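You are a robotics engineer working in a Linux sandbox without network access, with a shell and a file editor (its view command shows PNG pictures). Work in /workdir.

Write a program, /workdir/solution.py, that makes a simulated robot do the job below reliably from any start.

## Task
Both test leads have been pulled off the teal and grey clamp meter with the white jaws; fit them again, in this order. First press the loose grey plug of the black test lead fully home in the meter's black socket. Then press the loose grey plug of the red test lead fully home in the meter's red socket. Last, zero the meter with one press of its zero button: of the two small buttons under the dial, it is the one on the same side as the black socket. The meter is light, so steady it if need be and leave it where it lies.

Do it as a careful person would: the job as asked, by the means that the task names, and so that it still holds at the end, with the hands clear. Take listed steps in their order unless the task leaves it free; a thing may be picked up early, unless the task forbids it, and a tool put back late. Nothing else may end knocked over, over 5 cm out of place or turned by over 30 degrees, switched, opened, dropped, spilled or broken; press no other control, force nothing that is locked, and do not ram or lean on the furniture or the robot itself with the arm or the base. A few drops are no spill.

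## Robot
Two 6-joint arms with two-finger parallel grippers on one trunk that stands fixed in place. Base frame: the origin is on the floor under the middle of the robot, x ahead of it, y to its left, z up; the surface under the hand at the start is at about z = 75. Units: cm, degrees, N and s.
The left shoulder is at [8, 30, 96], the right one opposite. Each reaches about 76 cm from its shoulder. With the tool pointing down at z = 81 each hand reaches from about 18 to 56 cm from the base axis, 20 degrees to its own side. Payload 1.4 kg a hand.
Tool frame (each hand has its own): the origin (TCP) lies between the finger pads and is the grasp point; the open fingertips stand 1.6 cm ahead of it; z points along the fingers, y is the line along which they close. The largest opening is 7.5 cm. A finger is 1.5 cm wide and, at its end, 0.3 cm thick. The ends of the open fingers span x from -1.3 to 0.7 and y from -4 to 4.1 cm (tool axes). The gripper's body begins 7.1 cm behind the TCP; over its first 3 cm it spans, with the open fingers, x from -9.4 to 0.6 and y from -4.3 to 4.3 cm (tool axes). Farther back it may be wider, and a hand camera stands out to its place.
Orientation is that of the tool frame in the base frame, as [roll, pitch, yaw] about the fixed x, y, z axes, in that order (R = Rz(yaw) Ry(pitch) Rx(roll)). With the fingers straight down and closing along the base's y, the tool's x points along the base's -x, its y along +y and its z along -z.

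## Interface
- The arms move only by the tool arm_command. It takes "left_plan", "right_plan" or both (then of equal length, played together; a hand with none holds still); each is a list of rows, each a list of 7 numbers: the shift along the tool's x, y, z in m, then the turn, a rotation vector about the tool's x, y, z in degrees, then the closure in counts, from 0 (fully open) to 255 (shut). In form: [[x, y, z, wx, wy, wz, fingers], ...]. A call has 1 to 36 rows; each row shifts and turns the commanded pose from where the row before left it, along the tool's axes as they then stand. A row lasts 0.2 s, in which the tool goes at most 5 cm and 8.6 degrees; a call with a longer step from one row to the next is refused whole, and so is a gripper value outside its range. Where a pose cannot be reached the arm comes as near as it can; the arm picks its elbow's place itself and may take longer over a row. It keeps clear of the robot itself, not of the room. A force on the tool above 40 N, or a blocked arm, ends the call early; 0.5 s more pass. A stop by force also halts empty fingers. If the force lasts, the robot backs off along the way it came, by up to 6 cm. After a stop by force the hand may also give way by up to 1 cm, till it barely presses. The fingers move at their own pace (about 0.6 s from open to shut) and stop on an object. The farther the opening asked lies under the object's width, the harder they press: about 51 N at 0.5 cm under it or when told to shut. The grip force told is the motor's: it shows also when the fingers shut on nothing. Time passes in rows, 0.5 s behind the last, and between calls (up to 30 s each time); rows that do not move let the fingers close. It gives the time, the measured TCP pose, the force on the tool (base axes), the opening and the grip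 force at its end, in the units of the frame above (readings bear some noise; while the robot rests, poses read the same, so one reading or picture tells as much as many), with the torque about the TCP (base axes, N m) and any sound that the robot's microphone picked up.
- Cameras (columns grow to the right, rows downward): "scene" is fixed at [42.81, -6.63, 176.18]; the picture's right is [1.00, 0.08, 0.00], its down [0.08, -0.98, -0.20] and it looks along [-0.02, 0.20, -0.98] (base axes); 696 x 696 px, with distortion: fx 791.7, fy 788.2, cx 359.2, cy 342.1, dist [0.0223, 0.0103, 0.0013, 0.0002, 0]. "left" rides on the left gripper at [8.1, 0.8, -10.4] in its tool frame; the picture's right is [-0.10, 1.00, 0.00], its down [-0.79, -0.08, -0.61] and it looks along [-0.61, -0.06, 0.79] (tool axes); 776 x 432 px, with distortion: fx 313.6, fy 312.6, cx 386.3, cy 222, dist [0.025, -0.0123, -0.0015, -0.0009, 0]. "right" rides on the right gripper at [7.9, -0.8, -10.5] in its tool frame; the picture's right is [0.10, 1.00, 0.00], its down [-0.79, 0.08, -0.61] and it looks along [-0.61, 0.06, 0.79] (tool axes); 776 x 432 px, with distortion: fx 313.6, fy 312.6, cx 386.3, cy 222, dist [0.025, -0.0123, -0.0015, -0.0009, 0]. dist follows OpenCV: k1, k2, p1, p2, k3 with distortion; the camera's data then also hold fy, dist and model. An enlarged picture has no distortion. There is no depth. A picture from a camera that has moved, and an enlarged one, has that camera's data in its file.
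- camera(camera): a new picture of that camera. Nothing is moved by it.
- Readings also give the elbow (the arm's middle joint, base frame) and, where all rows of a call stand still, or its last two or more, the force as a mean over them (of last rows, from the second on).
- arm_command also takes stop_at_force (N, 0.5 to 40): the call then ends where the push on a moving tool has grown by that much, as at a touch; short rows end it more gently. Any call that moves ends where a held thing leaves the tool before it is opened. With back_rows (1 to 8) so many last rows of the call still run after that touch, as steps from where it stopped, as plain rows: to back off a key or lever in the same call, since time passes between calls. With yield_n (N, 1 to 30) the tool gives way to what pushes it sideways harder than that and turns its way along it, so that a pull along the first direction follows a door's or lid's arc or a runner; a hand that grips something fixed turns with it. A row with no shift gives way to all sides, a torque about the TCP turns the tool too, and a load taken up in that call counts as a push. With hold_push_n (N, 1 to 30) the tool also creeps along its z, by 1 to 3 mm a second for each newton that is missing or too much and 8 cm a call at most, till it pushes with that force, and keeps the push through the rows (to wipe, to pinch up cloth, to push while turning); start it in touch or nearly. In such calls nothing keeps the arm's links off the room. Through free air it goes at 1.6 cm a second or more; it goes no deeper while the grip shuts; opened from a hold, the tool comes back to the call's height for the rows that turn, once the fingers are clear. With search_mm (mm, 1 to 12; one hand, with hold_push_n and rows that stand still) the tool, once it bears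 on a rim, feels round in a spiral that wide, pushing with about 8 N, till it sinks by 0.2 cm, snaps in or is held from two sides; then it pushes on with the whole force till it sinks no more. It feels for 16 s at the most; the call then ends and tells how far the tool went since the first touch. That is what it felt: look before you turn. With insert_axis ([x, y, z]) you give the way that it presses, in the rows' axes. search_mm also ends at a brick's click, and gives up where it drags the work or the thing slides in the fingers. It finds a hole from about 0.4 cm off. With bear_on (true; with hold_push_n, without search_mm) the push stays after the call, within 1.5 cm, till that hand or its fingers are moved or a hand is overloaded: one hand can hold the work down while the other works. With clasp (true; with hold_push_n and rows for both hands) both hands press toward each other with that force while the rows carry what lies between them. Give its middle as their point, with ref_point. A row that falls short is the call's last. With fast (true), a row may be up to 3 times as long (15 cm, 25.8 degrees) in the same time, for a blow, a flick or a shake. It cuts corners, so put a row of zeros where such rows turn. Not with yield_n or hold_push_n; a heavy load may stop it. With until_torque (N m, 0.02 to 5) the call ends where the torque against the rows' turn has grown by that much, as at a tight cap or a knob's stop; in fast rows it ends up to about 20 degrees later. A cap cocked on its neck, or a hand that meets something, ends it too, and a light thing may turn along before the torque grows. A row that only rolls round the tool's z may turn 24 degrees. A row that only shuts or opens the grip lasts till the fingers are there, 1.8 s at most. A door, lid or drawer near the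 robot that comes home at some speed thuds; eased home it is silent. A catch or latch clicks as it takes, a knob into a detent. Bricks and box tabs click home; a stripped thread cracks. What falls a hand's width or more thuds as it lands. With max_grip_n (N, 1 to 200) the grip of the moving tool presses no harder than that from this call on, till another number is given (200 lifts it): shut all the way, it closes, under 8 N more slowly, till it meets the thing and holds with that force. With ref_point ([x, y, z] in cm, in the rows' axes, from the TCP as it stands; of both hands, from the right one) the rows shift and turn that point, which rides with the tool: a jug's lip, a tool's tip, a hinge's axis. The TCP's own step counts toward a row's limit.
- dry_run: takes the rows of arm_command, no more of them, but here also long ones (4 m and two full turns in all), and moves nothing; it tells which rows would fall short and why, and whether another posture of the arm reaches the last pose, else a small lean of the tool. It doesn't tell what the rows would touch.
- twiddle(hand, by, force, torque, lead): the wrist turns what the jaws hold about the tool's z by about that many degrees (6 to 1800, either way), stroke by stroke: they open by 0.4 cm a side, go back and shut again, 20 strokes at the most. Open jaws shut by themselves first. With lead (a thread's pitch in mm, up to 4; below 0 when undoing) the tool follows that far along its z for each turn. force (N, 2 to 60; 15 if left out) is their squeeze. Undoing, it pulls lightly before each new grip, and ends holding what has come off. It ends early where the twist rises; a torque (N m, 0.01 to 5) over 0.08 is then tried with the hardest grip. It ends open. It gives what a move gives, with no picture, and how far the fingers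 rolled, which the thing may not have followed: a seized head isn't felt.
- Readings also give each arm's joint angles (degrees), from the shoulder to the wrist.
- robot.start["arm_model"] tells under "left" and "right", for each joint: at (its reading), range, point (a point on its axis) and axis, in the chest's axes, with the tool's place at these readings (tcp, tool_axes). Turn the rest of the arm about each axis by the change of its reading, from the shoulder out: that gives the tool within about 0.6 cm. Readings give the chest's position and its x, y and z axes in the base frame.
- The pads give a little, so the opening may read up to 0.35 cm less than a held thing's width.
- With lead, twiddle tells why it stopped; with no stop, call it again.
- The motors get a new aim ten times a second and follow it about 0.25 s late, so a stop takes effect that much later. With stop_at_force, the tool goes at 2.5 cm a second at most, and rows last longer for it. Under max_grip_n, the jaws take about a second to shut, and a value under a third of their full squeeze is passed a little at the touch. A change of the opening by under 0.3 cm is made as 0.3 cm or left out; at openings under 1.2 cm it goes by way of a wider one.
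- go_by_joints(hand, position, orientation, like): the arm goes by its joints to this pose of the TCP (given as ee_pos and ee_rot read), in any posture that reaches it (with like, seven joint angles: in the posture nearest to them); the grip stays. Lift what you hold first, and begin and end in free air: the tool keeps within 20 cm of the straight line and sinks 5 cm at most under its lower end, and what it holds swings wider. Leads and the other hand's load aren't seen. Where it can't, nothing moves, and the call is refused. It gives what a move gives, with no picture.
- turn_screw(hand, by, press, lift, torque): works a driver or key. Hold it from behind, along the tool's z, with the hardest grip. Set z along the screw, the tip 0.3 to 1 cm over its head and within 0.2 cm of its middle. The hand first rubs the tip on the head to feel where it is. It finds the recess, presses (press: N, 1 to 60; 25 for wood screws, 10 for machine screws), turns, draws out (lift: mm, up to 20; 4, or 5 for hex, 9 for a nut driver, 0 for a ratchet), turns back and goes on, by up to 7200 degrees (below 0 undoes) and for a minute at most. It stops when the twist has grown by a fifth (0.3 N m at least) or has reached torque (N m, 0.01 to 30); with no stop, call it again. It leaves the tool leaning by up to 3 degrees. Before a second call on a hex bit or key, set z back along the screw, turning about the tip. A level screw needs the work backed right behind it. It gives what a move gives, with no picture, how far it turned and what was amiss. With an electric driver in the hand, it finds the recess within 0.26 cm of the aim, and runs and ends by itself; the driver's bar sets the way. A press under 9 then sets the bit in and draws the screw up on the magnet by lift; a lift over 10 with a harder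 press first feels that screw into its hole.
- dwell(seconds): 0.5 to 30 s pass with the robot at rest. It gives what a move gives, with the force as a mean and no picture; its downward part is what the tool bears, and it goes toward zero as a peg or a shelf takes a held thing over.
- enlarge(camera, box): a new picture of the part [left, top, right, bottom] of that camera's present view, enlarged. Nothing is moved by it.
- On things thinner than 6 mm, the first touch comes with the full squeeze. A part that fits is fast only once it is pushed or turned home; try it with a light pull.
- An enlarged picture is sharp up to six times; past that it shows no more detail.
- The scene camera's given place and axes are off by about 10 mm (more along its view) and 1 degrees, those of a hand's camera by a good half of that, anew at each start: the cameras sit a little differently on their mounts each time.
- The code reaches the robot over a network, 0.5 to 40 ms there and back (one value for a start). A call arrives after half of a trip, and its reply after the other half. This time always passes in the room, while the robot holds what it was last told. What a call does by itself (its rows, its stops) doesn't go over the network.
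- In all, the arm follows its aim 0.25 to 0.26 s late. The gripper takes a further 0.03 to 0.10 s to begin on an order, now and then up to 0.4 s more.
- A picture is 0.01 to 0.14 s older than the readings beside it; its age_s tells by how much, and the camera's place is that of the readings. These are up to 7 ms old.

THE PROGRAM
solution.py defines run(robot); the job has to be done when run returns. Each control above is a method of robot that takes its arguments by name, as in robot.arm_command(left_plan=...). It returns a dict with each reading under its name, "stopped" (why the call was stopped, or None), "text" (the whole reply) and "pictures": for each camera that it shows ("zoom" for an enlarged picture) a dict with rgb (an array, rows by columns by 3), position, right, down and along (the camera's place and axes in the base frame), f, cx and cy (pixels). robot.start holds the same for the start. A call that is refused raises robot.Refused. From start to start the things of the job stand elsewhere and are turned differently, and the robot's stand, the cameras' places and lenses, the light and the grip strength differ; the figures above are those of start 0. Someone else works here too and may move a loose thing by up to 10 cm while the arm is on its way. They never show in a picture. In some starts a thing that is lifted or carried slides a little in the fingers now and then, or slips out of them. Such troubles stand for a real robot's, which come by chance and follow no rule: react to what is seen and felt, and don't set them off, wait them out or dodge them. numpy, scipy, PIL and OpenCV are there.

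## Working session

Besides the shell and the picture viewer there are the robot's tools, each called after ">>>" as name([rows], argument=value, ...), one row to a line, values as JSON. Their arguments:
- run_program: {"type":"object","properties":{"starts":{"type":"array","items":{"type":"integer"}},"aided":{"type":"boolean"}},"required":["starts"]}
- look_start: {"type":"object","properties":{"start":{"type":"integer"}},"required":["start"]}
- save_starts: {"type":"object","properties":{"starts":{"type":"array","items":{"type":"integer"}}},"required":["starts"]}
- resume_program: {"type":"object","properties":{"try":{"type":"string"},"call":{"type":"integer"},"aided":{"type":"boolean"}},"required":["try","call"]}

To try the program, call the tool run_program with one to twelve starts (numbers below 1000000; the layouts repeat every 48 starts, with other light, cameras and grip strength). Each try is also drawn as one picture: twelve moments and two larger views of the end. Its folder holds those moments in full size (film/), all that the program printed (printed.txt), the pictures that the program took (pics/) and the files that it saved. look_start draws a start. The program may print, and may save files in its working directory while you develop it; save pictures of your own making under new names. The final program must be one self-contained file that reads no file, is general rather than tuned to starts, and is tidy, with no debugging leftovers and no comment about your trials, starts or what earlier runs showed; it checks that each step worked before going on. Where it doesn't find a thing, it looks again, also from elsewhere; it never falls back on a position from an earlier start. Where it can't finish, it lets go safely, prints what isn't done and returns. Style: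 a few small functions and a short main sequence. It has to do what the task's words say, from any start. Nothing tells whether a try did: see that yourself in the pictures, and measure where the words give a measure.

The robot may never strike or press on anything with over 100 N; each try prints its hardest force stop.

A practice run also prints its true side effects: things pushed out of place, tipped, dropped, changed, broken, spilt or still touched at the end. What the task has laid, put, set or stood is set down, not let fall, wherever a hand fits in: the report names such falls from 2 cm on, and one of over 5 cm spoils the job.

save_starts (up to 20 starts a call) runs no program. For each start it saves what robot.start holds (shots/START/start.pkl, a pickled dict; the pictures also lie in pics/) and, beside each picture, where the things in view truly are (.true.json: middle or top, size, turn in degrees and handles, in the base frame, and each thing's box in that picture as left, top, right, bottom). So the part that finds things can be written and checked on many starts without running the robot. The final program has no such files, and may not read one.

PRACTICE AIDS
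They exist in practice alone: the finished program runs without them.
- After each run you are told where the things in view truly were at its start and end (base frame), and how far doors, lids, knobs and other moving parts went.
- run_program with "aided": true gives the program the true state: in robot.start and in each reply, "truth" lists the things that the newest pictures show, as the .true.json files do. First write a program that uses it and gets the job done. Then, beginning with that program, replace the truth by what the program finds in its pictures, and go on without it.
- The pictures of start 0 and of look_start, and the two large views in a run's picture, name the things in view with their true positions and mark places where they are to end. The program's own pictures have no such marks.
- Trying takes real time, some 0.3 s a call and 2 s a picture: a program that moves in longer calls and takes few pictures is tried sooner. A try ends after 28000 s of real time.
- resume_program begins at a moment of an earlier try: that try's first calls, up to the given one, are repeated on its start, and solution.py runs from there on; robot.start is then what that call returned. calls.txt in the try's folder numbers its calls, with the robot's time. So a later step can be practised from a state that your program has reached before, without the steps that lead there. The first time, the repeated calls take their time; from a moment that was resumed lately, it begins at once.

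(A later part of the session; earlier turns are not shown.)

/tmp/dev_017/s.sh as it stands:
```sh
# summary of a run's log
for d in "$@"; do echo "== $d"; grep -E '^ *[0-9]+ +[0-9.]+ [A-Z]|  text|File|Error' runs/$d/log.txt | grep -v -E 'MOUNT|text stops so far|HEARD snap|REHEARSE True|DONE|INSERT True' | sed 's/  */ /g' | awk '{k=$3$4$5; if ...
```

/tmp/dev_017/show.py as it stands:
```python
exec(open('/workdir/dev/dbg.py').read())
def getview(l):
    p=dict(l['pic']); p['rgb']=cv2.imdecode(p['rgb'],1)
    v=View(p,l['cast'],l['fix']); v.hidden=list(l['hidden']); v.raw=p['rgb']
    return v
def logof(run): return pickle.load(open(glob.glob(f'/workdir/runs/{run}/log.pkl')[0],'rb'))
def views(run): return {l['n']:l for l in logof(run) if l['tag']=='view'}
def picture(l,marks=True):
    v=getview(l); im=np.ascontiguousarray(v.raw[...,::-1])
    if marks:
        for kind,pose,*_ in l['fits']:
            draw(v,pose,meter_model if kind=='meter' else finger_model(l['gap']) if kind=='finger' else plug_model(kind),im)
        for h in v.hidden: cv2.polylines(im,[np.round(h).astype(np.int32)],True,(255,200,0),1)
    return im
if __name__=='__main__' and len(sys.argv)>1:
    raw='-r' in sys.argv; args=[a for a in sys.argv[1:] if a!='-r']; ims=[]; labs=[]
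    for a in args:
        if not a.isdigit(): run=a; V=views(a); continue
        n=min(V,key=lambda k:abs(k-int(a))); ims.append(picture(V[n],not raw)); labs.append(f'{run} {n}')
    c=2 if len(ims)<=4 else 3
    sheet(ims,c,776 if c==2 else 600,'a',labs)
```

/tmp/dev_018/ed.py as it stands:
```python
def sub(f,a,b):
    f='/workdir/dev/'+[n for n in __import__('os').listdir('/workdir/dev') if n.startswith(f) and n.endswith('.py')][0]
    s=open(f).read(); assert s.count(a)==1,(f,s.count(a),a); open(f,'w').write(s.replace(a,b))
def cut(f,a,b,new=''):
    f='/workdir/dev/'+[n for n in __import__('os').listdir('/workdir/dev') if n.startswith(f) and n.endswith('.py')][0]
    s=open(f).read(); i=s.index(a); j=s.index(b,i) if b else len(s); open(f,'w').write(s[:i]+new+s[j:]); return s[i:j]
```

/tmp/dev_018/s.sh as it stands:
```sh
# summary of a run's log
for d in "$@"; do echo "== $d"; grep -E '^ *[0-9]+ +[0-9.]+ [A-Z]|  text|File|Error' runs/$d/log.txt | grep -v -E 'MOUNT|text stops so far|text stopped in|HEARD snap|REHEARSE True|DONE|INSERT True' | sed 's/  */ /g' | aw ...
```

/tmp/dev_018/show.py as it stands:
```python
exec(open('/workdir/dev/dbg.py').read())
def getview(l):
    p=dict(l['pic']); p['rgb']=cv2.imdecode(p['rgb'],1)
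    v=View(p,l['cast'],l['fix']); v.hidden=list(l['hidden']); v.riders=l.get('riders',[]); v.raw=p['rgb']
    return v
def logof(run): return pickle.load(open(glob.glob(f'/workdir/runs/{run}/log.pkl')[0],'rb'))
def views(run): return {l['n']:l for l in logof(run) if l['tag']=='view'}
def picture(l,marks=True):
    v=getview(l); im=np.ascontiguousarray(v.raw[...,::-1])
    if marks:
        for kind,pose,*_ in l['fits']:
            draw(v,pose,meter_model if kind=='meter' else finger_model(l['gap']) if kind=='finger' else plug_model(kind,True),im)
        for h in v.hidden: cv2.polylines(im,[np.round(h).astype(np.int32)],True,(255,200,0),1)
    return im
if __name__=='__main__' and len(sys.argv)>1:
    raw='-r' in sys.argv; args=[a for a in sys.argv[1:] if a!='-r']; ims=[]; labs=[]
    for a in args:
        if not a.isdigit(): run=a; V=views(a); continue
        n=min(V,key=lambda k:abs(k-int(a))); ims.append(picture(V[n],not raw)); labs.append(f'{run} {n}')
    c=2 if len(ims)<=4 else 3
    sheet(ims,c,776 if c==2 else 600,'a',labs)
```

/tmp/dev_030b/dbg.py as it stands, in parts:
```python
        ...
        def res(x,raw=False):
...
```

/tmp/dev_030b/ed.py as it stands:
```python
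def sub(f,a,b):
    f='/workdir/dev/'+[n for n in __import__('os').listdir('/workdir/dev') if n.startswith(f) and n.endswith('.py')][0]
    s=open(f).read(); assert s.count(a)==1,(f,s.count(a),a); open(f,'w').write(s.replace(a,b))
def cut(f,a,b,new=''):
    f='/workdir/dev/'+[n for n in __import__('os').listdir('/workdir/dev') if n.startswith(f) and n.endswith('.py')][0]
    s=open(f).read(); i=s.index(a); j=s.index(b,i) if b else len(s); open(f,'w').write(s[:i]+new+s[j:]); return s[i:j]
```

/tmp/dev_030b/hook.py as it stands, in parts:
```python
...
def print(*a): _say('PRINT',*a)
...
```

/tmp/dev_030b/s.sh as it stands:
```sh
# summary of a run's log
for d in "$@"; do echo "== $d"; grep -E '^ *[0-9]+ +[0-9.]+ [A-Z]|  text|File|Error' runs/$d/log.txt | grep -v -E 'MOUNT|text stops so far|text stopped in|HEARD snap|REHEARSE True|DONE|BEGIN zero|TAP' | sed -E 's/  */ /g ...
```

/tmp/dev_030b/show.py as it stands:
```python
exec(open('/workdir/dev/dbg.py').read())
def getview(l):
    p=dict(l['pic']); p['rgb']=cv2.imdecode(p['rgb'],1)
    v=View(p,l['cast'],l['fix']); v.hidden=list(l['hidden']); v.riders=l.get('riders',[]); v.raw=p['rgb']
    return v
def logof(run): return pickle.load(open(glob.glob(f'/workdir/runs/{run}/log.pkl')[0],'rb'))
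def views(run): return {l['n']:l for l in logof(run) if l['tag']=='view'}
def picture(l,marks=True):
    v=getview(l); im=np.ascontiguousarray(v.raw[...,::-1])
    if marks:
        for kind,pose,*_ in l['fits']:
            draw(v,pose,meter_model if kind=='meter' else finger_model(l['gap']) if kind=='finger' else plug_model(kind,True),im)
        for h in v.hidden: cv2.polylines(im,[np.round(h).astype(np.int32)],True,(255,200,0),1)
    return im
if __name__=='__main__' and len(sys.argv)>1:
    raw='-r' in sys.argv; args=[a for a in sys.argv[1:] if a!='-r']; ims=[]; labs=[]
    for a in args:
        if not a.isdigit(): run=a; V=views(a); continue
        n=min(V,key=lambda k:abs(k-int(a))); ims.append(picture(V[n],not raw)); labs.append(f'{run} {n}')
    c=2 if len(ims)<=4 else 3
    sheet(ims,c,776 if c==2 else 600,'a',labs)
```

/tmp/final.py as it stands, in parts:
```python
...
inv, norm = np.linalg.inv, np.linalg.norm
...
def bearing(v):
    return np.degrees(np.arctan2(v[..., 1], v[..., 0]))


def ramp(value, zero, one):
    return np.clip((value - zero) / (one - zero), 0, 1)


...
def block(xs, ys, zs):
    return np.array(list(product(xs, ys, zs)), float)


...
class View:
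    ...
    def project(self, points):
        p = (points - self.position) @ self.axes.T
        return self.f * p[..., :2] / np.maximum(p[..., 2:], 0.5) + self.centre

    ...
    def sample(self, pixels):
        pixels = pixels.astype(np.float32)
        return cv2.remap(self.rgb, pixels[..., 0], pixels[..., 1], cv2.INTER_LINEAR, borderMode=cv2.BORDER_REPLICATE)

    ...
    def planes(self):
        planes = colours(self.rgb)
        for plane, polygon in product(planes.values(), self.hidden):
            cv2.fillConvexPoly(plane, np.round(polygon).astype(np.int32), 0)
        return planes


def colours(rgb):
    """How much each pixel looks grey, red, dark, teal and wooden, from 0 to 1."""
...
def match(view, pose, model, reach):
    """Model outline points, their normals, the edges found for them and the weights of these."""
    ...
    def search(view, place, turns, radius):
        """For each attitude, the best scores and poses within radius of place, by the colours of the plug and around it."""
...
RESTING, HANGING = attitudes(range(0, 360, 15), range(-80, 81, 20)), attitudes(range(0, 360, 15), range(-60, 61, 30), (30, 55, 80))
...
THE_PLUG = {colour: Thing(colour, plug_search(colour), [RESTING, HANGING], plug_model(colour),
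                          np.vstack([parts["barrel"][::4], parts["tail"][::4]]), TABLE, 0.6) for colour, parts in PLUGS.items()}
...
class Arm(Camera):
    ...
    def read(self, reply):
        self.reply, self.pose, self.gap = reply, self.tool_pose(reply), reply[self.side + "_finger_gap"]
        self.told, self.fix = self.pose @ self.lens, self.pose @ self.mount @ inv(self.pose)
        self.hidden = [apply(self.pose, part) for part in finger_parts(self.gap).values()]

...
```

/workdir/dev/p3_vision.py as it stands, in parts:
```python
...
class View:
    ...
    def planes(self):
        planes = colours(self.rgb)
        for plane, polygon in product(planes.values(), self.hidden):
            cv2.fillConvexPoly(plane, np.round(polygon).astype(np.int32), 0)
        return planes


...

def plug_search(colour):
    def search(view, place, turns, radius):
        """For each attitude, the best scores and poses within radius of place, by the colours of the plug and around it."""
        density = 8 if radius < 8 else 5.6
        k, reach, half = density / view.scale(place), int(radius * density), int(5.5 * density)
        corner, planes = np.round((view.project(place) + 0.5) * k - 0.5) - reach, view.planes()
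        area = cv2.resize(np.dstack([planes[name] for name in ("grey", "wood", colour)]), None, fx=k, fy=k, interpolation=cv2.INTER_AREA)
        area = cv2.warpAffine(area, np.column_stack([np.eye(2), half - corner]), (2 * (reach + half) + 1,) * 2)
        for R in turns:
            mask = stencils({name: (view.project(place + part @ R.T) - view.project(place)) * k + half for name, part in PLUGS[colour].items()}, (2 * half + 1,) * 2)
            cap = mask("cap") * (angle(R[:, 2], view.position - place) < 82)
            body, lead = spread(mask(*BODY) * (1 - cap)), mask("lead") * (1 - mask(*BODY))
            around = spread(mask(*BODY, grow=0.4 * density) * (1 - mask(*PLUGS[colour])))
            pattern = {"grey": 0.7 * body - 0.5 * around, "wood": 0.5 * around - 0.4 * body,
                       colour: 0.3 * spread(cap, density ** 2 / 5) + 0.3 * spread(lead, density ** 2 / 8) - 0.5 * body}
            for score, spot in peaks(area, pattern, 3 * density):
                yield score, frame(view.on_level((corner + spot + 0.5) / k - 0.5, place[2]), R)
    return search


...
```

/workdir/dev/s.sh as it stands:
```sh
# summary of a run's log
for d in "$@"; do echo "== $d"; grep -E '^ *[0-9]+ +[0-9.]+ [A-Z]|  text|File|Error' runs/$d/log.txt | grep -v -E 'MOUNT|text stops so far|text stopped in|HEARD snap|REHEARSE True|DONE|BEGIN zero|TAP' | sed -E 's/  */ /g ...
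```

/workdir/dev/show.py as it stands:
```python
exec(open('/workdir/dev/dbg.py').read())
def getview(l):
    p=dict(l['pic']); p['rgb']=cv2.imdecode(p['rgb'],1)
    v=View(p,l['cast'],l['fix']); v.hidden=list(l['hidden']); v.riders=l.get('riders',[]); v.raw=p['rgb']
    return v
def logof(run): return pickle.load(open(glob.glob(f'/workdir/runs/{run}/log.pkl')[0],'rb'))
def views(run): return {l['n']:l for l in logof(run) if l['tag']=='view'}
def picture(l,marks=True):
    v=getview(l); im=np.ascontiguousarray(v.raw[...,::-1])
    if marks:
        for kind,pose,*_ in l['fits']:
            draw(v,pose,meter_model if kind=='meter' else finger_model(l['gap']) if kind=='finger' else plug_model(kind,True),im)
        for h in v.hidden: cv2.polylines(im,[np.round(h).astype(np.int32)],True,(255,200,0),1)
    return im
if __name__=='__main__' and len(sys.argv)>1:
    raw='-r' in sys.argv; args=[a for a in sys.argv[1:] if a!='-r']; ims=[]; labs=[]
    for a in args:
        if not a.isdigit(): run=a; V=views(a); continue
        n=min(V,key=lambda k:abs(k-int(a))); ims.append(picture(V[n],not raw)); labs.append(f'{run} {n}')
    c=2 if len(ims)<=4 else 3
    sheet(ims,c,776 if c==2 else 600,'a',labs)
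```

View /workdir/viz/a.png

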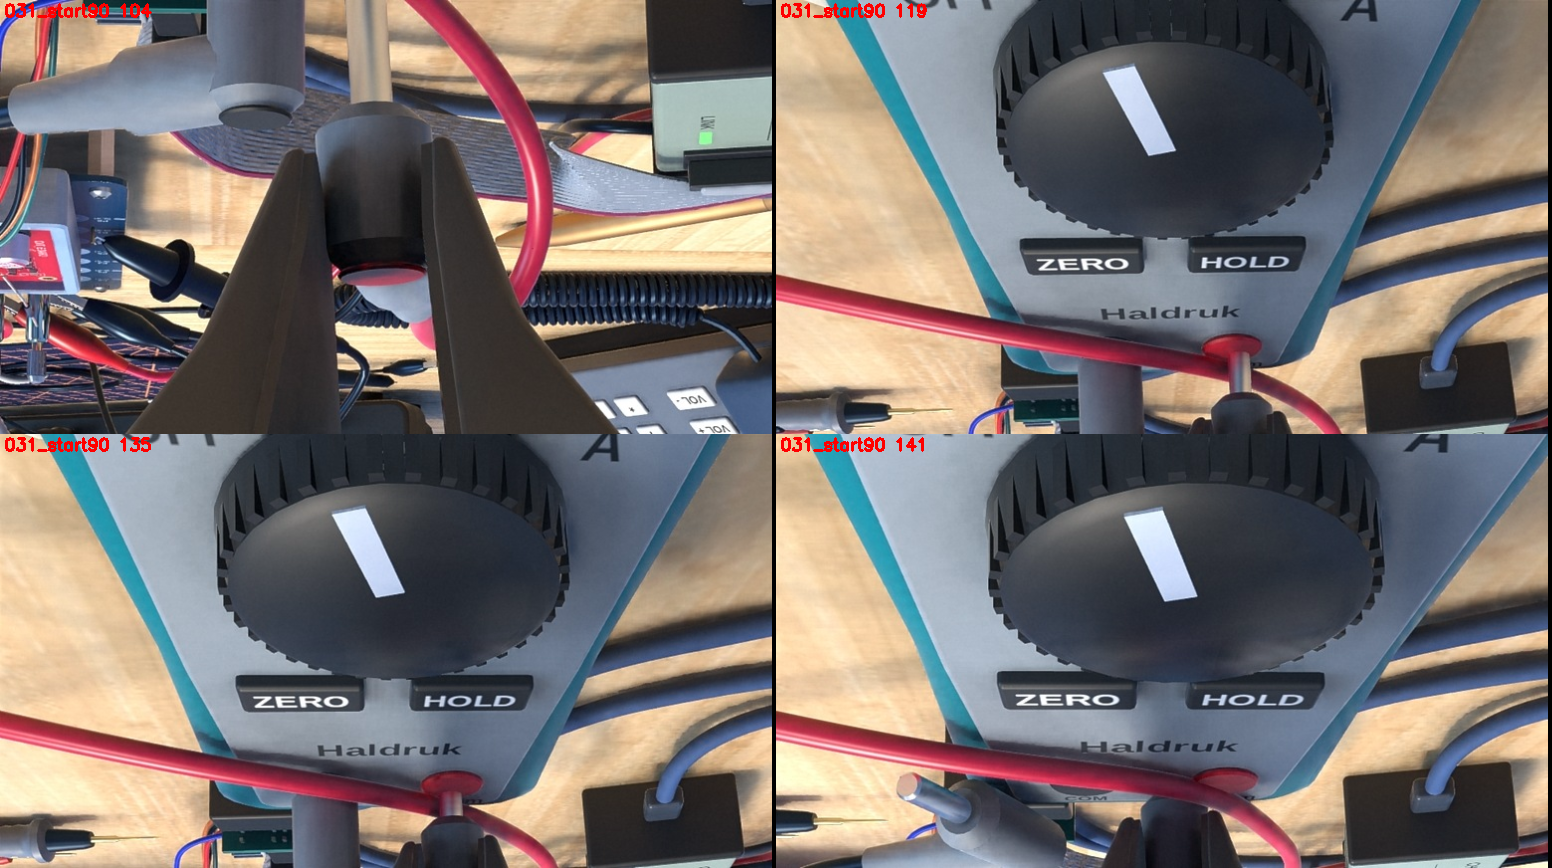

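```bash
cd /workdir; cat > dev/t54.py <<'E'
import re,glob,sys,numpy as np
rows=[]
for d in sorted(glob.glob('runs/0*_start*')):
    if int(d[5:8])<int(sys.argv[1]): continue
    try: L=open(d+'/log.txt').read().split('\n')
    except: continue
    cur=None; head={}; mh=0
    def close(res):
        global cur
        if cur: cur['res']=res; rows.append(cur); cur=None
    for l in L:
        m=re.search(r'move (\w) \d+ \[.*?\] h(-?\d+) t(-?\d+) r(-?\d+)',l)
        if m: head[m[1]]=int(m[2])
        m=re.search(r'PLUG (\w+) .* ease (-?\d+)',l)
        if m: colour,ease=m[1],int(m[2]); ho=False
        m=re.search(r'GRASP (\w)\w+ (seat|hand over|lay down) .* flip (\d) h(-?\d+)',l)
        if m: side,flip=m[1],int(m[3]); straight=None
        if 'BEGIN hand_over' in l: ho=True
        if 'TAKEN' in l:
            if not ho: straight=head[side]+ease
            else:
                o='l' if side=='r' else 'r'; straight+=head[o]-head[side]; side=o
        m=re.search(r'SURVEY .* h(-?\d+)',l)
        if m: mh=int(m[1])
        m=re.search(r'CARRY yaw (-?\d+) (?:sl(\d+) )?h(-?\d+) t(-?\d+)',l)
        if m:
            close('retry')
            yaw,h=int(m[1]),int(m[3]); f=int(abs((yaw+mh-h+180)%360-180)>90)
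            cur=dict(run=d[5:],n=l.split()[0],colour=colour,ho=ho,flip=f,yaw=yaw,sl=int(m[2] or 0),h=h,t=int(m[4]),bend=straight-h,presses=0,t0=float(l.split()[1]))
        if cur:
            cur['dt']=float(l.split()[1])-cur['t0'] if l.split() and re.match(r' *\d+ +\d',l) else cur.get('dt',0)
            if 'PRESS' in l: cur['presses']+=1
            if 'INSERT' in l: close('ok' if 'True' in l else 'FAIL')
            elif 'PRINT' in l: close('ERR '+l.split(':')[-1][:30])
for c in ('black','red'):
  for f in (0,1):
    print(c,f)
    for lo,hi in ((-20,20),(20,30),(30,37),(37,42),(42,60)):
        R=[r for r in rows if r['colour']==c and r['flip']==f and lo<=r['t']<hi and r['sl']<8]
        if R: print('  ',lo,hi,len(R),'ok',sum(r['res']=='ok' for r in R),'first',sum(r['res']=='ok' and r['presses']<=1 for r in R),'dt',int(np.mean([r['dt'] for r in R])))
print()
for r in rows:
    if r['res']!='ok' or r['presses']>3 or abs(r['bend'])>170: print(*[f'{k}={v}' if k not in('run','colour','res') else v for k,v in r.items() if k!='t0' and k!='dt'])
E
python3 dev/t54.py 26
```

```text
black 0
   -20 20 6 ok 6 first 5 dt 24
   20 30 3 ok 3 first 2 dt 25
   30 37 4 ok 3 first 1 dt 53
   37 42 4 ok 3 first 2 dt 58
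   42 60 4 ok 3 first 2 dt 52
black 1
   -20 20 8 ok 8 first 7 dt 26
   20 30 6 ok 6 first 5 dt 24
   30 37 4 ok 2 first 1 dt 73
   37 42 1 ok 1 first 1 dt 32
red 0
   -20 20 8 ok 8 first 7 dt 32
   20 30 4 ok 4 first 4 dt 24
   30 37 4 ok 4 first 3 dt 32
   42 60 1 ok 1 first 0 dt 59
red 1
   -20 20 4 ok 4 first 4 dt 23
   20 30 2 ok 2 first 2 dt 20
   30 37 4 ok 4 first 4 dt 33
   37 42 3 ok 2 first 2 dt 21
   42 60 3 ok 1 first 1 dt 18

028_start23 n=142 red ho=False flip=1 yaw=-84 sl=0 h=-41 t=42 bend=51 presses=0 ERR  the meter is not where it was
028_start28 n=55 black ho=False flip=0 yaw=132 sl=0 h=-46 t=39 bend=216 presses=1 ok
028_start29 n=82 black ho=False flip=1 yaw=-174 sl=0 h=20 t=31 bend=-18 presses=0 ERR  the hand does not come to its
030_start41 n=132 black ho=True flip=0 yaw=-174 sl=0 h=6 t=33 bend=-231 presses=2 ok
030_start41 n=287 red ho=False flip=1 yaw=-60 sl=8 h=-73 t=45 bend=93 presses=3 ERR  the arm was blocked; the comm
030_start41 n=439 red ho=False flip=1 yaw=-54 sl=0 h=-66 t=39 bend=75 presses=0 ERR  the meter is not where it was
030_start44 n=112 black ho=True flip=0 yaw=-48 sl=0 h=39 t=32 bend=70 presses=1 FAIL
030_start47 n=38 black ho=False flip=1 yaw=-174 sl=0 h=9 t=31 bend=24 presses=0 FAIL
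031_start58 n=85 black ho=True flip=0 yaw=138 sl=0 h=-42 t=46 bend=275 presses=1 ok
031_start58 n=134 red ho=False flip=1 yaw=-42 sl=8 h=-43 t=44 bend=63 presses=4 ERR  the arm was blocked; the comm
031_start58 n=253 red ho=False flip=1 yaw=-48 sl=8 h=-50 t=44 bend=57 presses=0 ERR  the meter is not where it was
031_start58 n=390 red ho=False flip=1 yaw=0 sl=0 h=-15 t=43 bend=25 presses=0 ERR  the plug has turned in the fi
031_start71 n=103 red ho=False flip=0 yaw=-174 sl=0 h=-8 t=36 bend=211 presses=1 ok
031_start76 n=62 black ho=False flip=0 yaw=144 sl=0 h=-42 t=39 bend=211 presses=8 FAIL
031_start76 n=166 black ho=False flip=0 yaw=180 sl=0 h=-13 t=47 bend=182 presses=5 FAIL
031_start84 n=176 red ho=False flip=1 yaw=-174 sl=8 h=88 t=29 bend=-82 presses=0 ERR  the meter is not where it was
031_start90 n=104 red ho=True flip=0 yaw=-168 sl=0 h=-78 t=42 bend=266 presses=2 ok
031_start90 n=237 black ho=True flip=1 yaw=108 sl=8 h=20 t=18 bend=-89 presses=3 FAIL
031_start90 n=311 black ho=True flip=1 yaw=90 sl=8 h=0 t=18 bend=-69 presses=4 FAIL
```

```bash
cd /workdir; W=250 N=30 sh dev/s.sh 031_start93 | grep -v -E 'REHEARSE|SURVEY' | head -20; awk '$1>=66 && $1<=100' runs/031_start93/log.txt | grep -E ' fit|PLUG' | cut -c1-150; grep -l resume dev/* 2>/dev/null | head; sed -n '60,80p' runs/031_start93/calls.txt | cut -c1-150
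```

```text
== 031_start93

22 PLUG black [32.43 -8.02 75.01] h10 ease -166 
24 GRASP left lay down [ 32.94 -10.32 75.47] h8 cost 39.4 flip 0 h8 t4 r-2 right 0 | 31 TAKEN 0.98
34 PRINT AGAIN: the plug has to be put down and taken anew. | 35 BEGIN lay_down
58 PLUG black [36.57 4.35 75.53] h-75 ease -82 
60 GRASP left hand over [37.84 2.3 75.71] h-77 cost 26.4 flip 0 h-77 t5 r0 right 0 | 66 TAKEN 0.52
69 STOPPED stopped in row 5 (left hand): the held thing left the tool; the commanded pose is now the measured one
69 PRINT AGAIN: the left arm has stopped in row 5 (left hand): the held thing left the tool; the commanded pose is now the measured one.
88 PLUG black [56.21 10.32 75.49] h-65 ease -149 
88 PRINT AGAIN: no hand can take the plug.
129 PLUG black [55.48 12.82 80.12] h-29 ease 59 
131 PRINT AGAIN: the plug is not where it was.
198 PRINT AGAIN: the black plug is not to be seen.
214 PLUG black [56.22 10.31 75.49] h-64 ease 53 
214 PRINT AGAIN: no hand can take the plug.
279 PRINT AGAIN: the black plug is not to be seen.
344 PRINT AGAIN: the black plug is not to be seen.
409 PRINT AGAIN: the black plug is not to be seen.
409 LATE
 68 119.4  fit left black [37.88  2.08 78.18] z[-0.97 -0.23 -0.01] h-77 0.91 100 moved [0.03 0.03 0.02] 2
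 73 129.0  fit scene meter [51.6  -6.17 78.47] z[0.02 0.02 1.  ] h81 0.97 467 moved [-0.11  0.1   0.37] 0
 80 129.0  fit scene black [ 38.41 -30.29  70.01] z[-0.21  0.69  0.69] h14 0.32 57 moved [ 0.14 -1.43 -4.99] 14
 81 129.0  fit scene black [ 41.48 -28.48  73.47] z[-0.04  0.79  0.61] h-176 0.42 74 moved [ 0.19 -0.87 -1.53] 13
 82 129.0  fit scene black [54.82  9.55 65.26] z[-0.1   0.68  0.72] h66 0.41 72 moved [ 2.09 -4.   -9.74] 174
 83 129.0  fit scene black [ 50.45 -30.13  66.19] z[-0.    0.5   0.86] h-173 0.34 55 moved [ 1.87 -4.47 -8.81] 13
 84 129.0  fit scene black [58.14 -1.07 73.71] z[-0.94  0.24  0.22] h75 0.23 42 moved [ 0.96 -0.34 -1.29] 17
 85 129.0  fit scene black [53.77 14.07 80.23] z[-0.11 -0.48  0.87] h-68 0.37 65 moved [-1.95  0.92  5.23] 26
 86 129.0  fit scene black [58.32  9.81 69.24] z[-0.08 -0.97  0.22] h-65 0.65 69 moved [ 2.26 -0.58 -5.76] 21
 88 129.0 PLUG black [56.21 10.32 75.49] z[-0.08 -0.97  0.22] h-65 anchor [0.72 3.04] free inf ease -149 lacks -inf spots 117
 89 129.0  fit scene meter [51.6  -6.17 78.47] z[0.02 0.02 1.  ] h81 0.97 467 moved [-0.11  0.1   0.37] 0
 96 129.0  fit scene black [ 38.58 -30.83  68.9 ] z[-0.22  0.69  0.69] h14 0.31 56 moved [ 0.31 -1.96 -6.1 ] 14
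 97 129.0  fit scene black [ 41.66 -27.44  74.69] z[-0.19  0.65  0.73] h-172 0.44 72 moved [ 0.36  0.16 -0.31] 11
 98 129.0  fit scene black [54.85  9.63 65.23] z[-0.11  0.66  0.74] h67 0.38 68 moved [ 2.04 -4.16 -9.77] 175
 99 129.0  fit scene black [ 50.45 -30.14  66.18] z[-0.    0.5   0.86] h-173 0.34 55 moved [ 1.88 -4.47 -8.82] 13
100 129.0  fit scene black [58.1  -1.07 73.77] z[-0.94  0.25  0.23] h75 0.23 43 moved [ 0.93 -0.34 -1.23] 17
60 100.5 s enlarge
61 111.8 s arm_command
62 111.8 s enlarge
63 114.3 s arm_command
64 114.3 s enlarge
65 116.9 s arm_command
66 118.2 s arm_command
67 119.4 s arm_command
68 119.4 s enlarge
69 121.5 s arm_command
70 123.1 s arm_command
71 124.8 s arm_command
72 129.0 s arm_command
73 129.2 s enlarge
74 130.0 s enlarge
75 130.1 s enlarge
76 130.1 s enlarge
77 130.2 s enlarge
78 130.2 s enlarge
79 130.3 s enlarge
80 133.3 s enlarge
```

```bash
cd /workdir; cat > dev/t55.py <<'E'
exec(open('dev/show.py').read().split("if __name__")[0])
V=views('031_start93'); cells=block((31,55),(-24,0,24),(75,))
vs=[getview(V[74+i]) for i in range(6)]
for turns in (RESTING,HANGING):
    f=sorted([p for v,c in zip(vs,cells) for p in THE_PLUG['black'].search(v,c,turns[::2],12.5)],key=lambda p:-p[0]); tried=[]
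    for s,p in f:
        if len(tried)<14 and all(norm(p[:3,3]-q)>3 for q in tried):
            tried.append(p[:3,3]); print(round(s,2),p[:3,3],p[:3,2],round(bearing(p[:3,0])))
    print()
v=vs[1]
for name,pt in (('plug',(33.0,-3.4,76)),('floor',(29,-3.4,75)),('floor',(27,5,75)),('wood',(38,-8,75))):
    print(name,np.log(v.sample(v.project(np.array([pt],float))[None])))
uv=v.project(np.array([33.5,-3.4,75.])).astype(int)
im=v.raw[...,::-1]; crop=lambda a:cv2.resize(np.ascontiguousarray(a[max(uv[1]-110,0):uv[1]+110,max(uv[0]-110,0):uv[0]+110]),(696,696),interpolation=cv2.INTER_CUBIC)
cv2.imwrite('viz/a.png',np.hstack([im,crop(im)]))
E
python3 dev/t55.py
```

```text
0.99 [ 38.26 -28.86  75.  ] [-0.22  0.84  0.5 ] 15
0.94 [ 41.3  -27.61  75.  ] [0.   0.64 0.77] 180
0.86 [52.73 13.55 75.  ] [-0.33  0.09  0.94] -105
0.86 [ 48.57 -25.66  75.  ] [-0.09  0.33  0.94] -165
0.84 [57.18 -0.73 75.  ] [-0.84  0.22  0.5 ] 75
0.84 [51.88 10.24 75.  ] [-0.33  0.09  0.94] 75
0.84 [55.72 13.15 75.  ] [-0.33 -0.09  0.94] -75
0.82 [ 66.28 -26.9   75.  ] [-0.33 -0.09  0.94] 105
0.81 [ 46.58 -16.59  75.  ] [0. 0. 1.] -90
0.8 [ 59.91 -31.62  75.  ] [0.09 0.33 0.94] -15
0.78 [ 63.23 -30.46  75.  ] [-0.09  0.33  0.94] 15
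0.78 [ 69.01 -23.96  75.  ] [-0.33 -0.09  0.94] -75
0.78 [56.06  9.75 75.  ] [-0.33 -0.09  0.94] -75
0.77 [ 37.48 -24.17  75.  ] [ 0.   -0.64  0.77] 0

0.86 [56.05 10.39 75.  ] [-0.08 -0.86  0.5 ] -60
0.85 [ 38.73 -26.42  75.  ] [0.86 0.08 0.5 ] -30
0.85 [52.11 11.75 75.  ] [0.17 0.94 0.29] 15
0.83 [ 69.26 -25.9   75.  ] [-0.05 -0.66  0.75] -45
0.82 [54.1  14.83 75.  ] [ 0.25 -0.43  0.87] -60
0.8 [ 66.58 -28.59  75.  ] [-0.26  0.95  0.15] 75
0.8 [ 50.42 -26.96  75.  ] [-0.65  0.62  0.43] -150
0.8 [51.79  8.53 75.  ] [-0.08  0.86  0.5 ] 60
0.79 [ 44.71 -27.97  75.  ] [0.29 0.6  0.75] 15
0.78 [ 47.27 -20.68  75.  ] [-0.01  1.    0.09] 30
0.77 [ 62.69 -32.58  75.  ] [-0.71  0.5   0.5 ] 180
0.77 [32.11 -3.62 75.  ] [-0.5   0.71  0.5 ] 90
0.76 [ 53.84 -36.66  75.  ] [0.01 1.   0.09] 150
0.76 [50.69 -4.94 75.  ] [-0.   -0.5   0.87] -90

plug [[[-0.87 -0.96 -1.  ]]]
floor [[[-0.93 -0.91 -0.81]]]
floor [[[-1.01 -1.04 -0.95]]]
wood [[[ 0.15  0.04 -0.11]]]
```

View /workdir/viz/a.png

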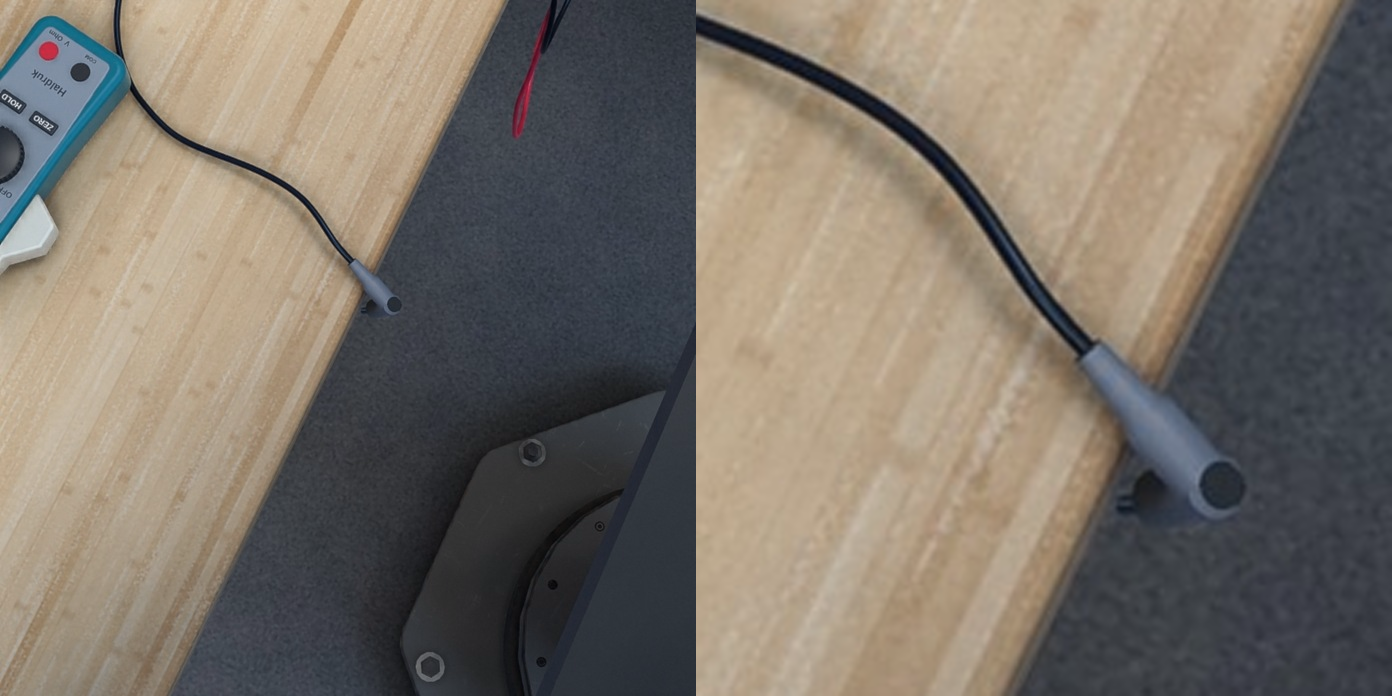

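```bash
cd /workdir; cp -r dev /tmp/dev_031; cat > dev/t56.py <<'E'
# rank of the true plug among the hunt's candidates
import re
exec(open('dev/show.py').read().split("if __name__")[0])
cells=block((31,55),(-24,0,24),(75,)); out=[]
for run in sys.argv[1:]:
    L=open(f'runs/{run}/log.txt').read().split('\n'); V=views(run); n0=None
    for l in L:
        if 'SURVEY' in l: n0=int(l.split()[0])
        m=re.search(r'PLUG (\w+) \[(.*?)\]',l)
        if m:
            c=m[1]; true=np.array(m[2].split(),float)
            if run=='031_start93' and n0>70: true=np.array([32.1,-3.6,75])
            vs=[getview(V[n0+1+i]) for i in range(6)]; res=[]
            for turns in (RESTING,HANGING):
                f=sorted([p for v,cl in zip(vs,cells) for p in THE_PLUG[c].search(v,cl,turns[::2],12.5)],key=lambda p:-p[0]); tried=[]; sc=[]
                for s,p in f:
                    if len(tried)<14 and all(norm(p[:3,3]-q)>3 for q in tried): tried.append(p[:3,3]); sc.append(s)
                k=[i for i,q in enumerate(tried) if norm((q-true)[:2])<3]
                res.append((k[0],round(sc[k[0]],2),round(sc[k[0]]-max(s for i,s in enumerate(sc) if i not in k),2)) if k else None)
                if k and k[0]<6: break
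            print(run,n0,c,res,flush=True)
            if run=='031_start93' and n0>70: break
E
R="031_start93 031_start90 031_start84 031_start76 031_start60 031_start71 030_start37 030_start40 030_start44 030_start47"
time python3 dev/t56.py $R > /tmp/rank_old.txt
python3 - <<'E'
exec(open('/workdir/dev/ed.py').read())
sub('p3_','''        planes = colours(self.rgb)
''','''        planes = dict(colours(self.rgb), shade=ramp(np.log(self.rgb[..., 1]), 0, -2))
''')
sub('p3_','''def plug_search(colour):
''','''def on_floor(shade, width):
    """How much each pixel looks like a part of a wide, evenly dark area."""
    ground = cv2.medianBlur((255 * shade).astype(np.uint8), int(width) | 1) / 255
    return ramp(ground, 0.3, 0.38) * ramp(abs(shade - ground), 0.13, 0.07)


def plug_search(colour):
''')
sub('p3_','''        area = cv2.resize(np.dstack([planes[name] for name in ("grey", "wood", colour)]), None, fx=k, fy=k, interpolation=cv2.INTER_AREA)
        area = cv2.warpAffine(area, np.column_stack([np.eye(2), half - corner]), (2 * (reach + half) + 1,) * 2)
''','''        area = cv2.resize(np.dstack([planes[name] for name in ("grey", "wood", colour, "shade")]), None, fx=k, fy=k, interpolation=cv2.INTER_AREA)
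        area = area[..., :3] + on_floor(area[..., 3], 7 * density)[..., None] * (Y - area[..., :3])
        area = cv2.warpAffine(area, np.column_stack([np.eye(2), half - corner]), (2 * (reach + half) + 1,) * 2)
''')
E
time python3 dev/t56.py $R > /tmp/rank_new.txt; paste /tmp/rank_old.txt <(cut -d' ' -f4- /tmp/rank_new.txt) | sed 's/np.float64//g'
```

```text
031_start93 13 black [(0, 1.13, 0.15)]	[(0, 1.13, 0.15)]
031_start93 49 black [(0, 1.18, 0.2)]	[(0, 1.18, 0.2)]
031_start93 73 black [None, (11, 0.77, -0.1)]	[(2, 0.94, -0.05)]
031_start90 15 black [(0, 1.07, 0.09)]	[(0, 1.07, 0.09)]
031_start90 63 red [(0, 1.2, 0.26)]	[(0, 1.2, 0.26)]
031_start90 174 black [(2, 0.97, -0.02)]	[(2, 0.97, -0.02)]
031_start90 190 black [(2, 0.96, -0.02)]	[(2, 0.96, -0.02)]
031_start90 402 black [(0, 1.22, 0.24)]	[(0, 1.22, 0.24)]
031_start84 13 black [(0, 1.31, 0.33)]	[(0, 1.31, 0.33)]
031_start84 74 red [(0, 1.14, 0.08)]	[(0, 1.14, 0.08)]
031_start84 116 red [(0, 1.31, 0.36)]	[(0, 1.21, 0.26)]
031_start84 154 red [(0, 1.2, 0.14)]	[(0, 1.2, 0.14)]
031_start84 192 red [(0, 1.3, 0.34)]	[(0, 1.3, 0.27)]
031_start84 231 red [(0, 1.17, 0.15)]	[(0, 1.17, 0.15)]
031_start84 245 red [(0, 1.17, 0.15)]	[(0, 1.17, 0.15)]
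031_start84 259 red [(0, 1.16, 0.15)]	[(0, 1.16, 0.15)]
031_start84 273 red [(0, 1.17, 0.15)]	[(0, 1.17, 0.15)]
031_start84 287 red [(0, 1.17, 0.15)]	[(0, 1.17, 0.15)]
031_start76 13 black [(7, 0.85, -0.14), (0, 0.95, 0.05)]	[(8, 0.85, -0.14), (1, 0.96, -0.04)]
031_start76 266 black [(6, 0.86, -0.13), (0, 1.06, 0.16)]	[(6, 0.86, -0.13), (0, 1.06, 0.11)]
031_start76 327 red [(0, 1.36, 0.39)]	[(0, 1.36, 0.39)]
031_start76 415 red [(0, 1.34, 0.37)]	[(0, 1.34, 0.37)]
031_start60 13 black [(0, 1.11, 0.12)]	[(0, 1.1, 0.11)]
031_start60 60 red [(8, 0.8, -0.29), None]	[(6, 0.8, -0.29), None]
031_start71 15 black [(3, 0.87, -0.13)]	[(3, 0.87, -0.13)]
031_start71 63 red [(0, 1.3, 0.16)]	[(0, 1.3, 0.16)]
030_start37 15 black [(0, 1.23, 0.23)]	[(0, 1.23, 0.23)]
030_start37 64 red [(0, 1.2, 0.12)]	[(0, 1.2, 0.12)]
030_start40 13 black [(0, 1.23, 0.36)]	[(0, 1.23, 0.35)]
030_start40 48 black [(0, 1.23, 0.35)]	[(0, 1.23, 0.32)]
030_start40 96 red [None, None]	[None, None]
030_start44 13 black [(0, 1.07, 0.05)]	[(0, 1.07, 0.05)]
030_start44 56 black [(1, 1.02, -0.0)]	[(1, 1.02, -0.0)]
030_start44 233 red [(0, 1.16, 0.21)]	[(0, 1.16, 0.21)]
030_start47 13 black [(0, 1.07, 0.05)]	[(0, 1.07, 0.05)]
030_start47 187 red [(0, 1.38, 0.3)]	[(0, 1.38, 0.26)]
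030_start47 220 red [(0, 1.2, 0.11)]	[(0, 1.2, 0.11)]
real	2m48.950s
user	2m48.130s
sys	0m0.707s

real	3m23.032s
user	3m21.050s
sys	0m0.663s
```

```bash
cd /workdir; awk '$1>=60 && $1<=100' runs/031_start60/log.txt | grep -E ' fit|PLUG' | cut -c1-150 | head -24;  awk '$1>=96 && $1<=140' runs/030_start40/log.txt | grep -E 'PLUG|0\.[6-9][0-9] [0-9]+ moved' | cut -c1-150 | head -8; python3 - <<'E'
exec(open('dev/show.py').read().split("if __name__")[0])
import re
ims=[]
for run,n0 in (('031_start60',60),('030_start40',96)):
    L=open(f'runs/{run}/log.txt').read().split('\n'); V=views(run)
    l=[l for l in L if 'PLUG red' in l][0]; p=np.array(re.search(r'\[(.*?)\]',l)[1].split(),float)
    cells=block((31,55),(-24,0,24),(75,)); i=norm(cells-p,axis=1).argmin(); v=getview(V[n0+1+i]); uv=v.project(p).astype(int)
    im=cv2.copyMakeBorder(v.raw[...,::-1],110,110,110,110,0)
    ims.append(cv2.resize(np.ascontiguousarray(im[uv[1]:uv[1]+220,uv[0]:uv[0]+220]),(600,600),interpolation=cv2.INTER_CUBIC))
cv2.imwrite('viz/a.png',np.hstack(ims))
E
```

```text
 60  85.2  fit scene meter [48.31 -2.12 79.64] z[0.   0.01 1.  ] h79 0.86 421 moved [-0.38  0.34  1.54] 0
 67  85.2  fit scene red [36.57 -8.37 79.12] z[-0.11 -0.75  0.65] h-12 0.20 35 moved [-0.26  2.53  4.12] 51
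 68  85.2  fit scene red [ 33.67 -23.59  75.53] z[-0.03 -0.89  0.45] h-158 0.48 59 moved [-0.37  0.9   0.53] 76
 69  85.2  fit scene red [ 29.25 -22.31  77.74] z[-0.08 -0.68  0.73] h-11 0.26 45 moved [-0.15  2.23  2.74] 45
 70  85.2  fit scene red [ 27.14 -14.48  67.46] z[-0.94 -0.    0.35] h92 0.30 53 moved [-0.06 -1.92 -7.54] 12
 71  85.2  fit scene red [50.46 18.14 76.11] z[-0.46 -0.32  0.83] h-102 0.33 62 moved [0.   0.41 1.11] 26
 72  85.2  fit scene red [49.51 14.04 74.86] z[-0.19  0.21  0.96] h75 0.36 68 moved [ 0.08  0.05 -0.14] 11
 73  85.2  fit scene red [37.08 -9.16 80.7 ] z[0.35 0.26 0.9 ] h-13 0.26 47 moved [-0.54  2.01  5.7 ] 16
 74  85.2  fit scene red [ 33.68 -24.78  73.2 ] z[ 0.37 -0.93 -0.07] h-161 0.49 61 moved [-0.4  -0.98 -1.8 ] 67
 75  85.2  fit scene red [ 27.14 -11.3   79.43] z[-0.96  0.08  0.28] h80 0.20 32 moved [0.19 1.37 4.43] 75
 76  85.2  fit scene red [49.31 14.9  76.3 ] z[-0.13  0.42  0.9 ] h69 0.34 64 moved [-1.56 -2.86  1.3 ] 166
 77  85.2  fit scene red [25.67 -2.9  82.25] z[ 0.79 -0.29  0.54] h-85 0.28 43 moved [-0.3   1.54  7.25] 9
 78  85.2  fit scene red [49.87 16.45 88.69] z[-0.21 -0.36  0.91] h-81 0.32 58 moved [-4.05  0.08 13.69] 17
 89 129.9  fit left red [53.3  -1.33 73.22] z[-0.79  0.16  0.6 ] h-99 0.41 74 moved [ 1.86 -2.23 -1.78] 34
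 90 129.9  fit left red [49.1  -2.65 76.71] z[-0.41  0.81  0.42] h39 0.37 68 moved [-2.13  0.74  1.71] 43
 91 129.9  fit left red [ 59.23 -27.69  74.47] z[-0.09 -0.19  0.98] h20 0.43 78 moved [ 0.18 -0.23 -0.53] 163
 92 129.9  fit left red [25.46  7.38 76.75] z[-0.07 -0.29  0.95] h114 0.22 32 moved [-0.16  1.8   1.75] 19
 93 129.9  fit left red [45.62 15.5  79.24] z[-0.96  0.25  0.11] h75 0.28 48 moved [-2.57  1.2   4.24] 24
 94 129.9  fit left red [51.14 -5.42 74.29] z[-0.42  0.82  0.4 ] h38 0.40 75 moved [ 2.76 -3.36 -0.71] 103
 95 129.9  fit left red [25.31  9.49 79.43] z[-0.01 -1.    0.02] h-179 0.40 45 moved [-0.34  3.64  4.43] 18
 96 129.9  fit left red [25.61  8.68 74.89] z[-0.04 -0.88  0.48] h-133 0.46 40 moved [-0.35 -0.27 -0.11] 21
 97 129.9  fit left red [52.68 -4.46 73.03] z[-0.73 -0.21  0.65] h-135 0.33 54 moved [ 1.76 -5.41 -1.97] 63
 98 129.9  fit left red [ 62.67 -40.04  67.07] z[-0.21 -0.39  0.9 ] h-106 0.53 76 moved [  4.39 -13.73  -7.93] 42
 99 129.9  fit left red [49.3  13.42 73.1 ] z[ 0.73 -0.42 -0.54] h68 0.42 59 moved [ 1.65 -0.96 -1.9 ] 146
 96 131.7  fit scene meter [53.2  -5.45 79.72] z[0.04 0.04 1.  ] h26 0.90 429 moved [ 0.25 -0.19  1.62] 0
125 173.3  fit left red [ 44.74 -10.23  76.82] z[0.02 0.18 0.98] h100 0.83 117 moved [-1.09  2.28  1.82] 20
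128 181.9 PLUG red [ 44.74 -10.23  76.82] z[0.02 0.18 0.98] h100 anchor [-20.02  18.86] free inf ease 61 lacks -inf spots 176 CROSSED
130 196.1  fit right red [ 42.75 -10.94  76.53] z[-0.04  0.2   0.98] h95 0.70 91 moved [-1.87 -1.68 -0.89] 6
132 207.1  fit right red [ 42.22 -10.37  75.35] z[0.06 0.16 0.99] h93 0.87 153 moved [-0.53  0.57 -1.18] 6
134 211.9  fit right red [ 42.12 -10.48  75.39] z[0.06 0.16 0.98] h93 0.86 141 moved [-0.11 -0.11  0.04] 0
136 212.9  fit right red [ 42.11 -10.45  75.37] z[0.06 0.17 0.98] h93 0.87 142 moved [-0.01  0.03 -0.02] 0
```

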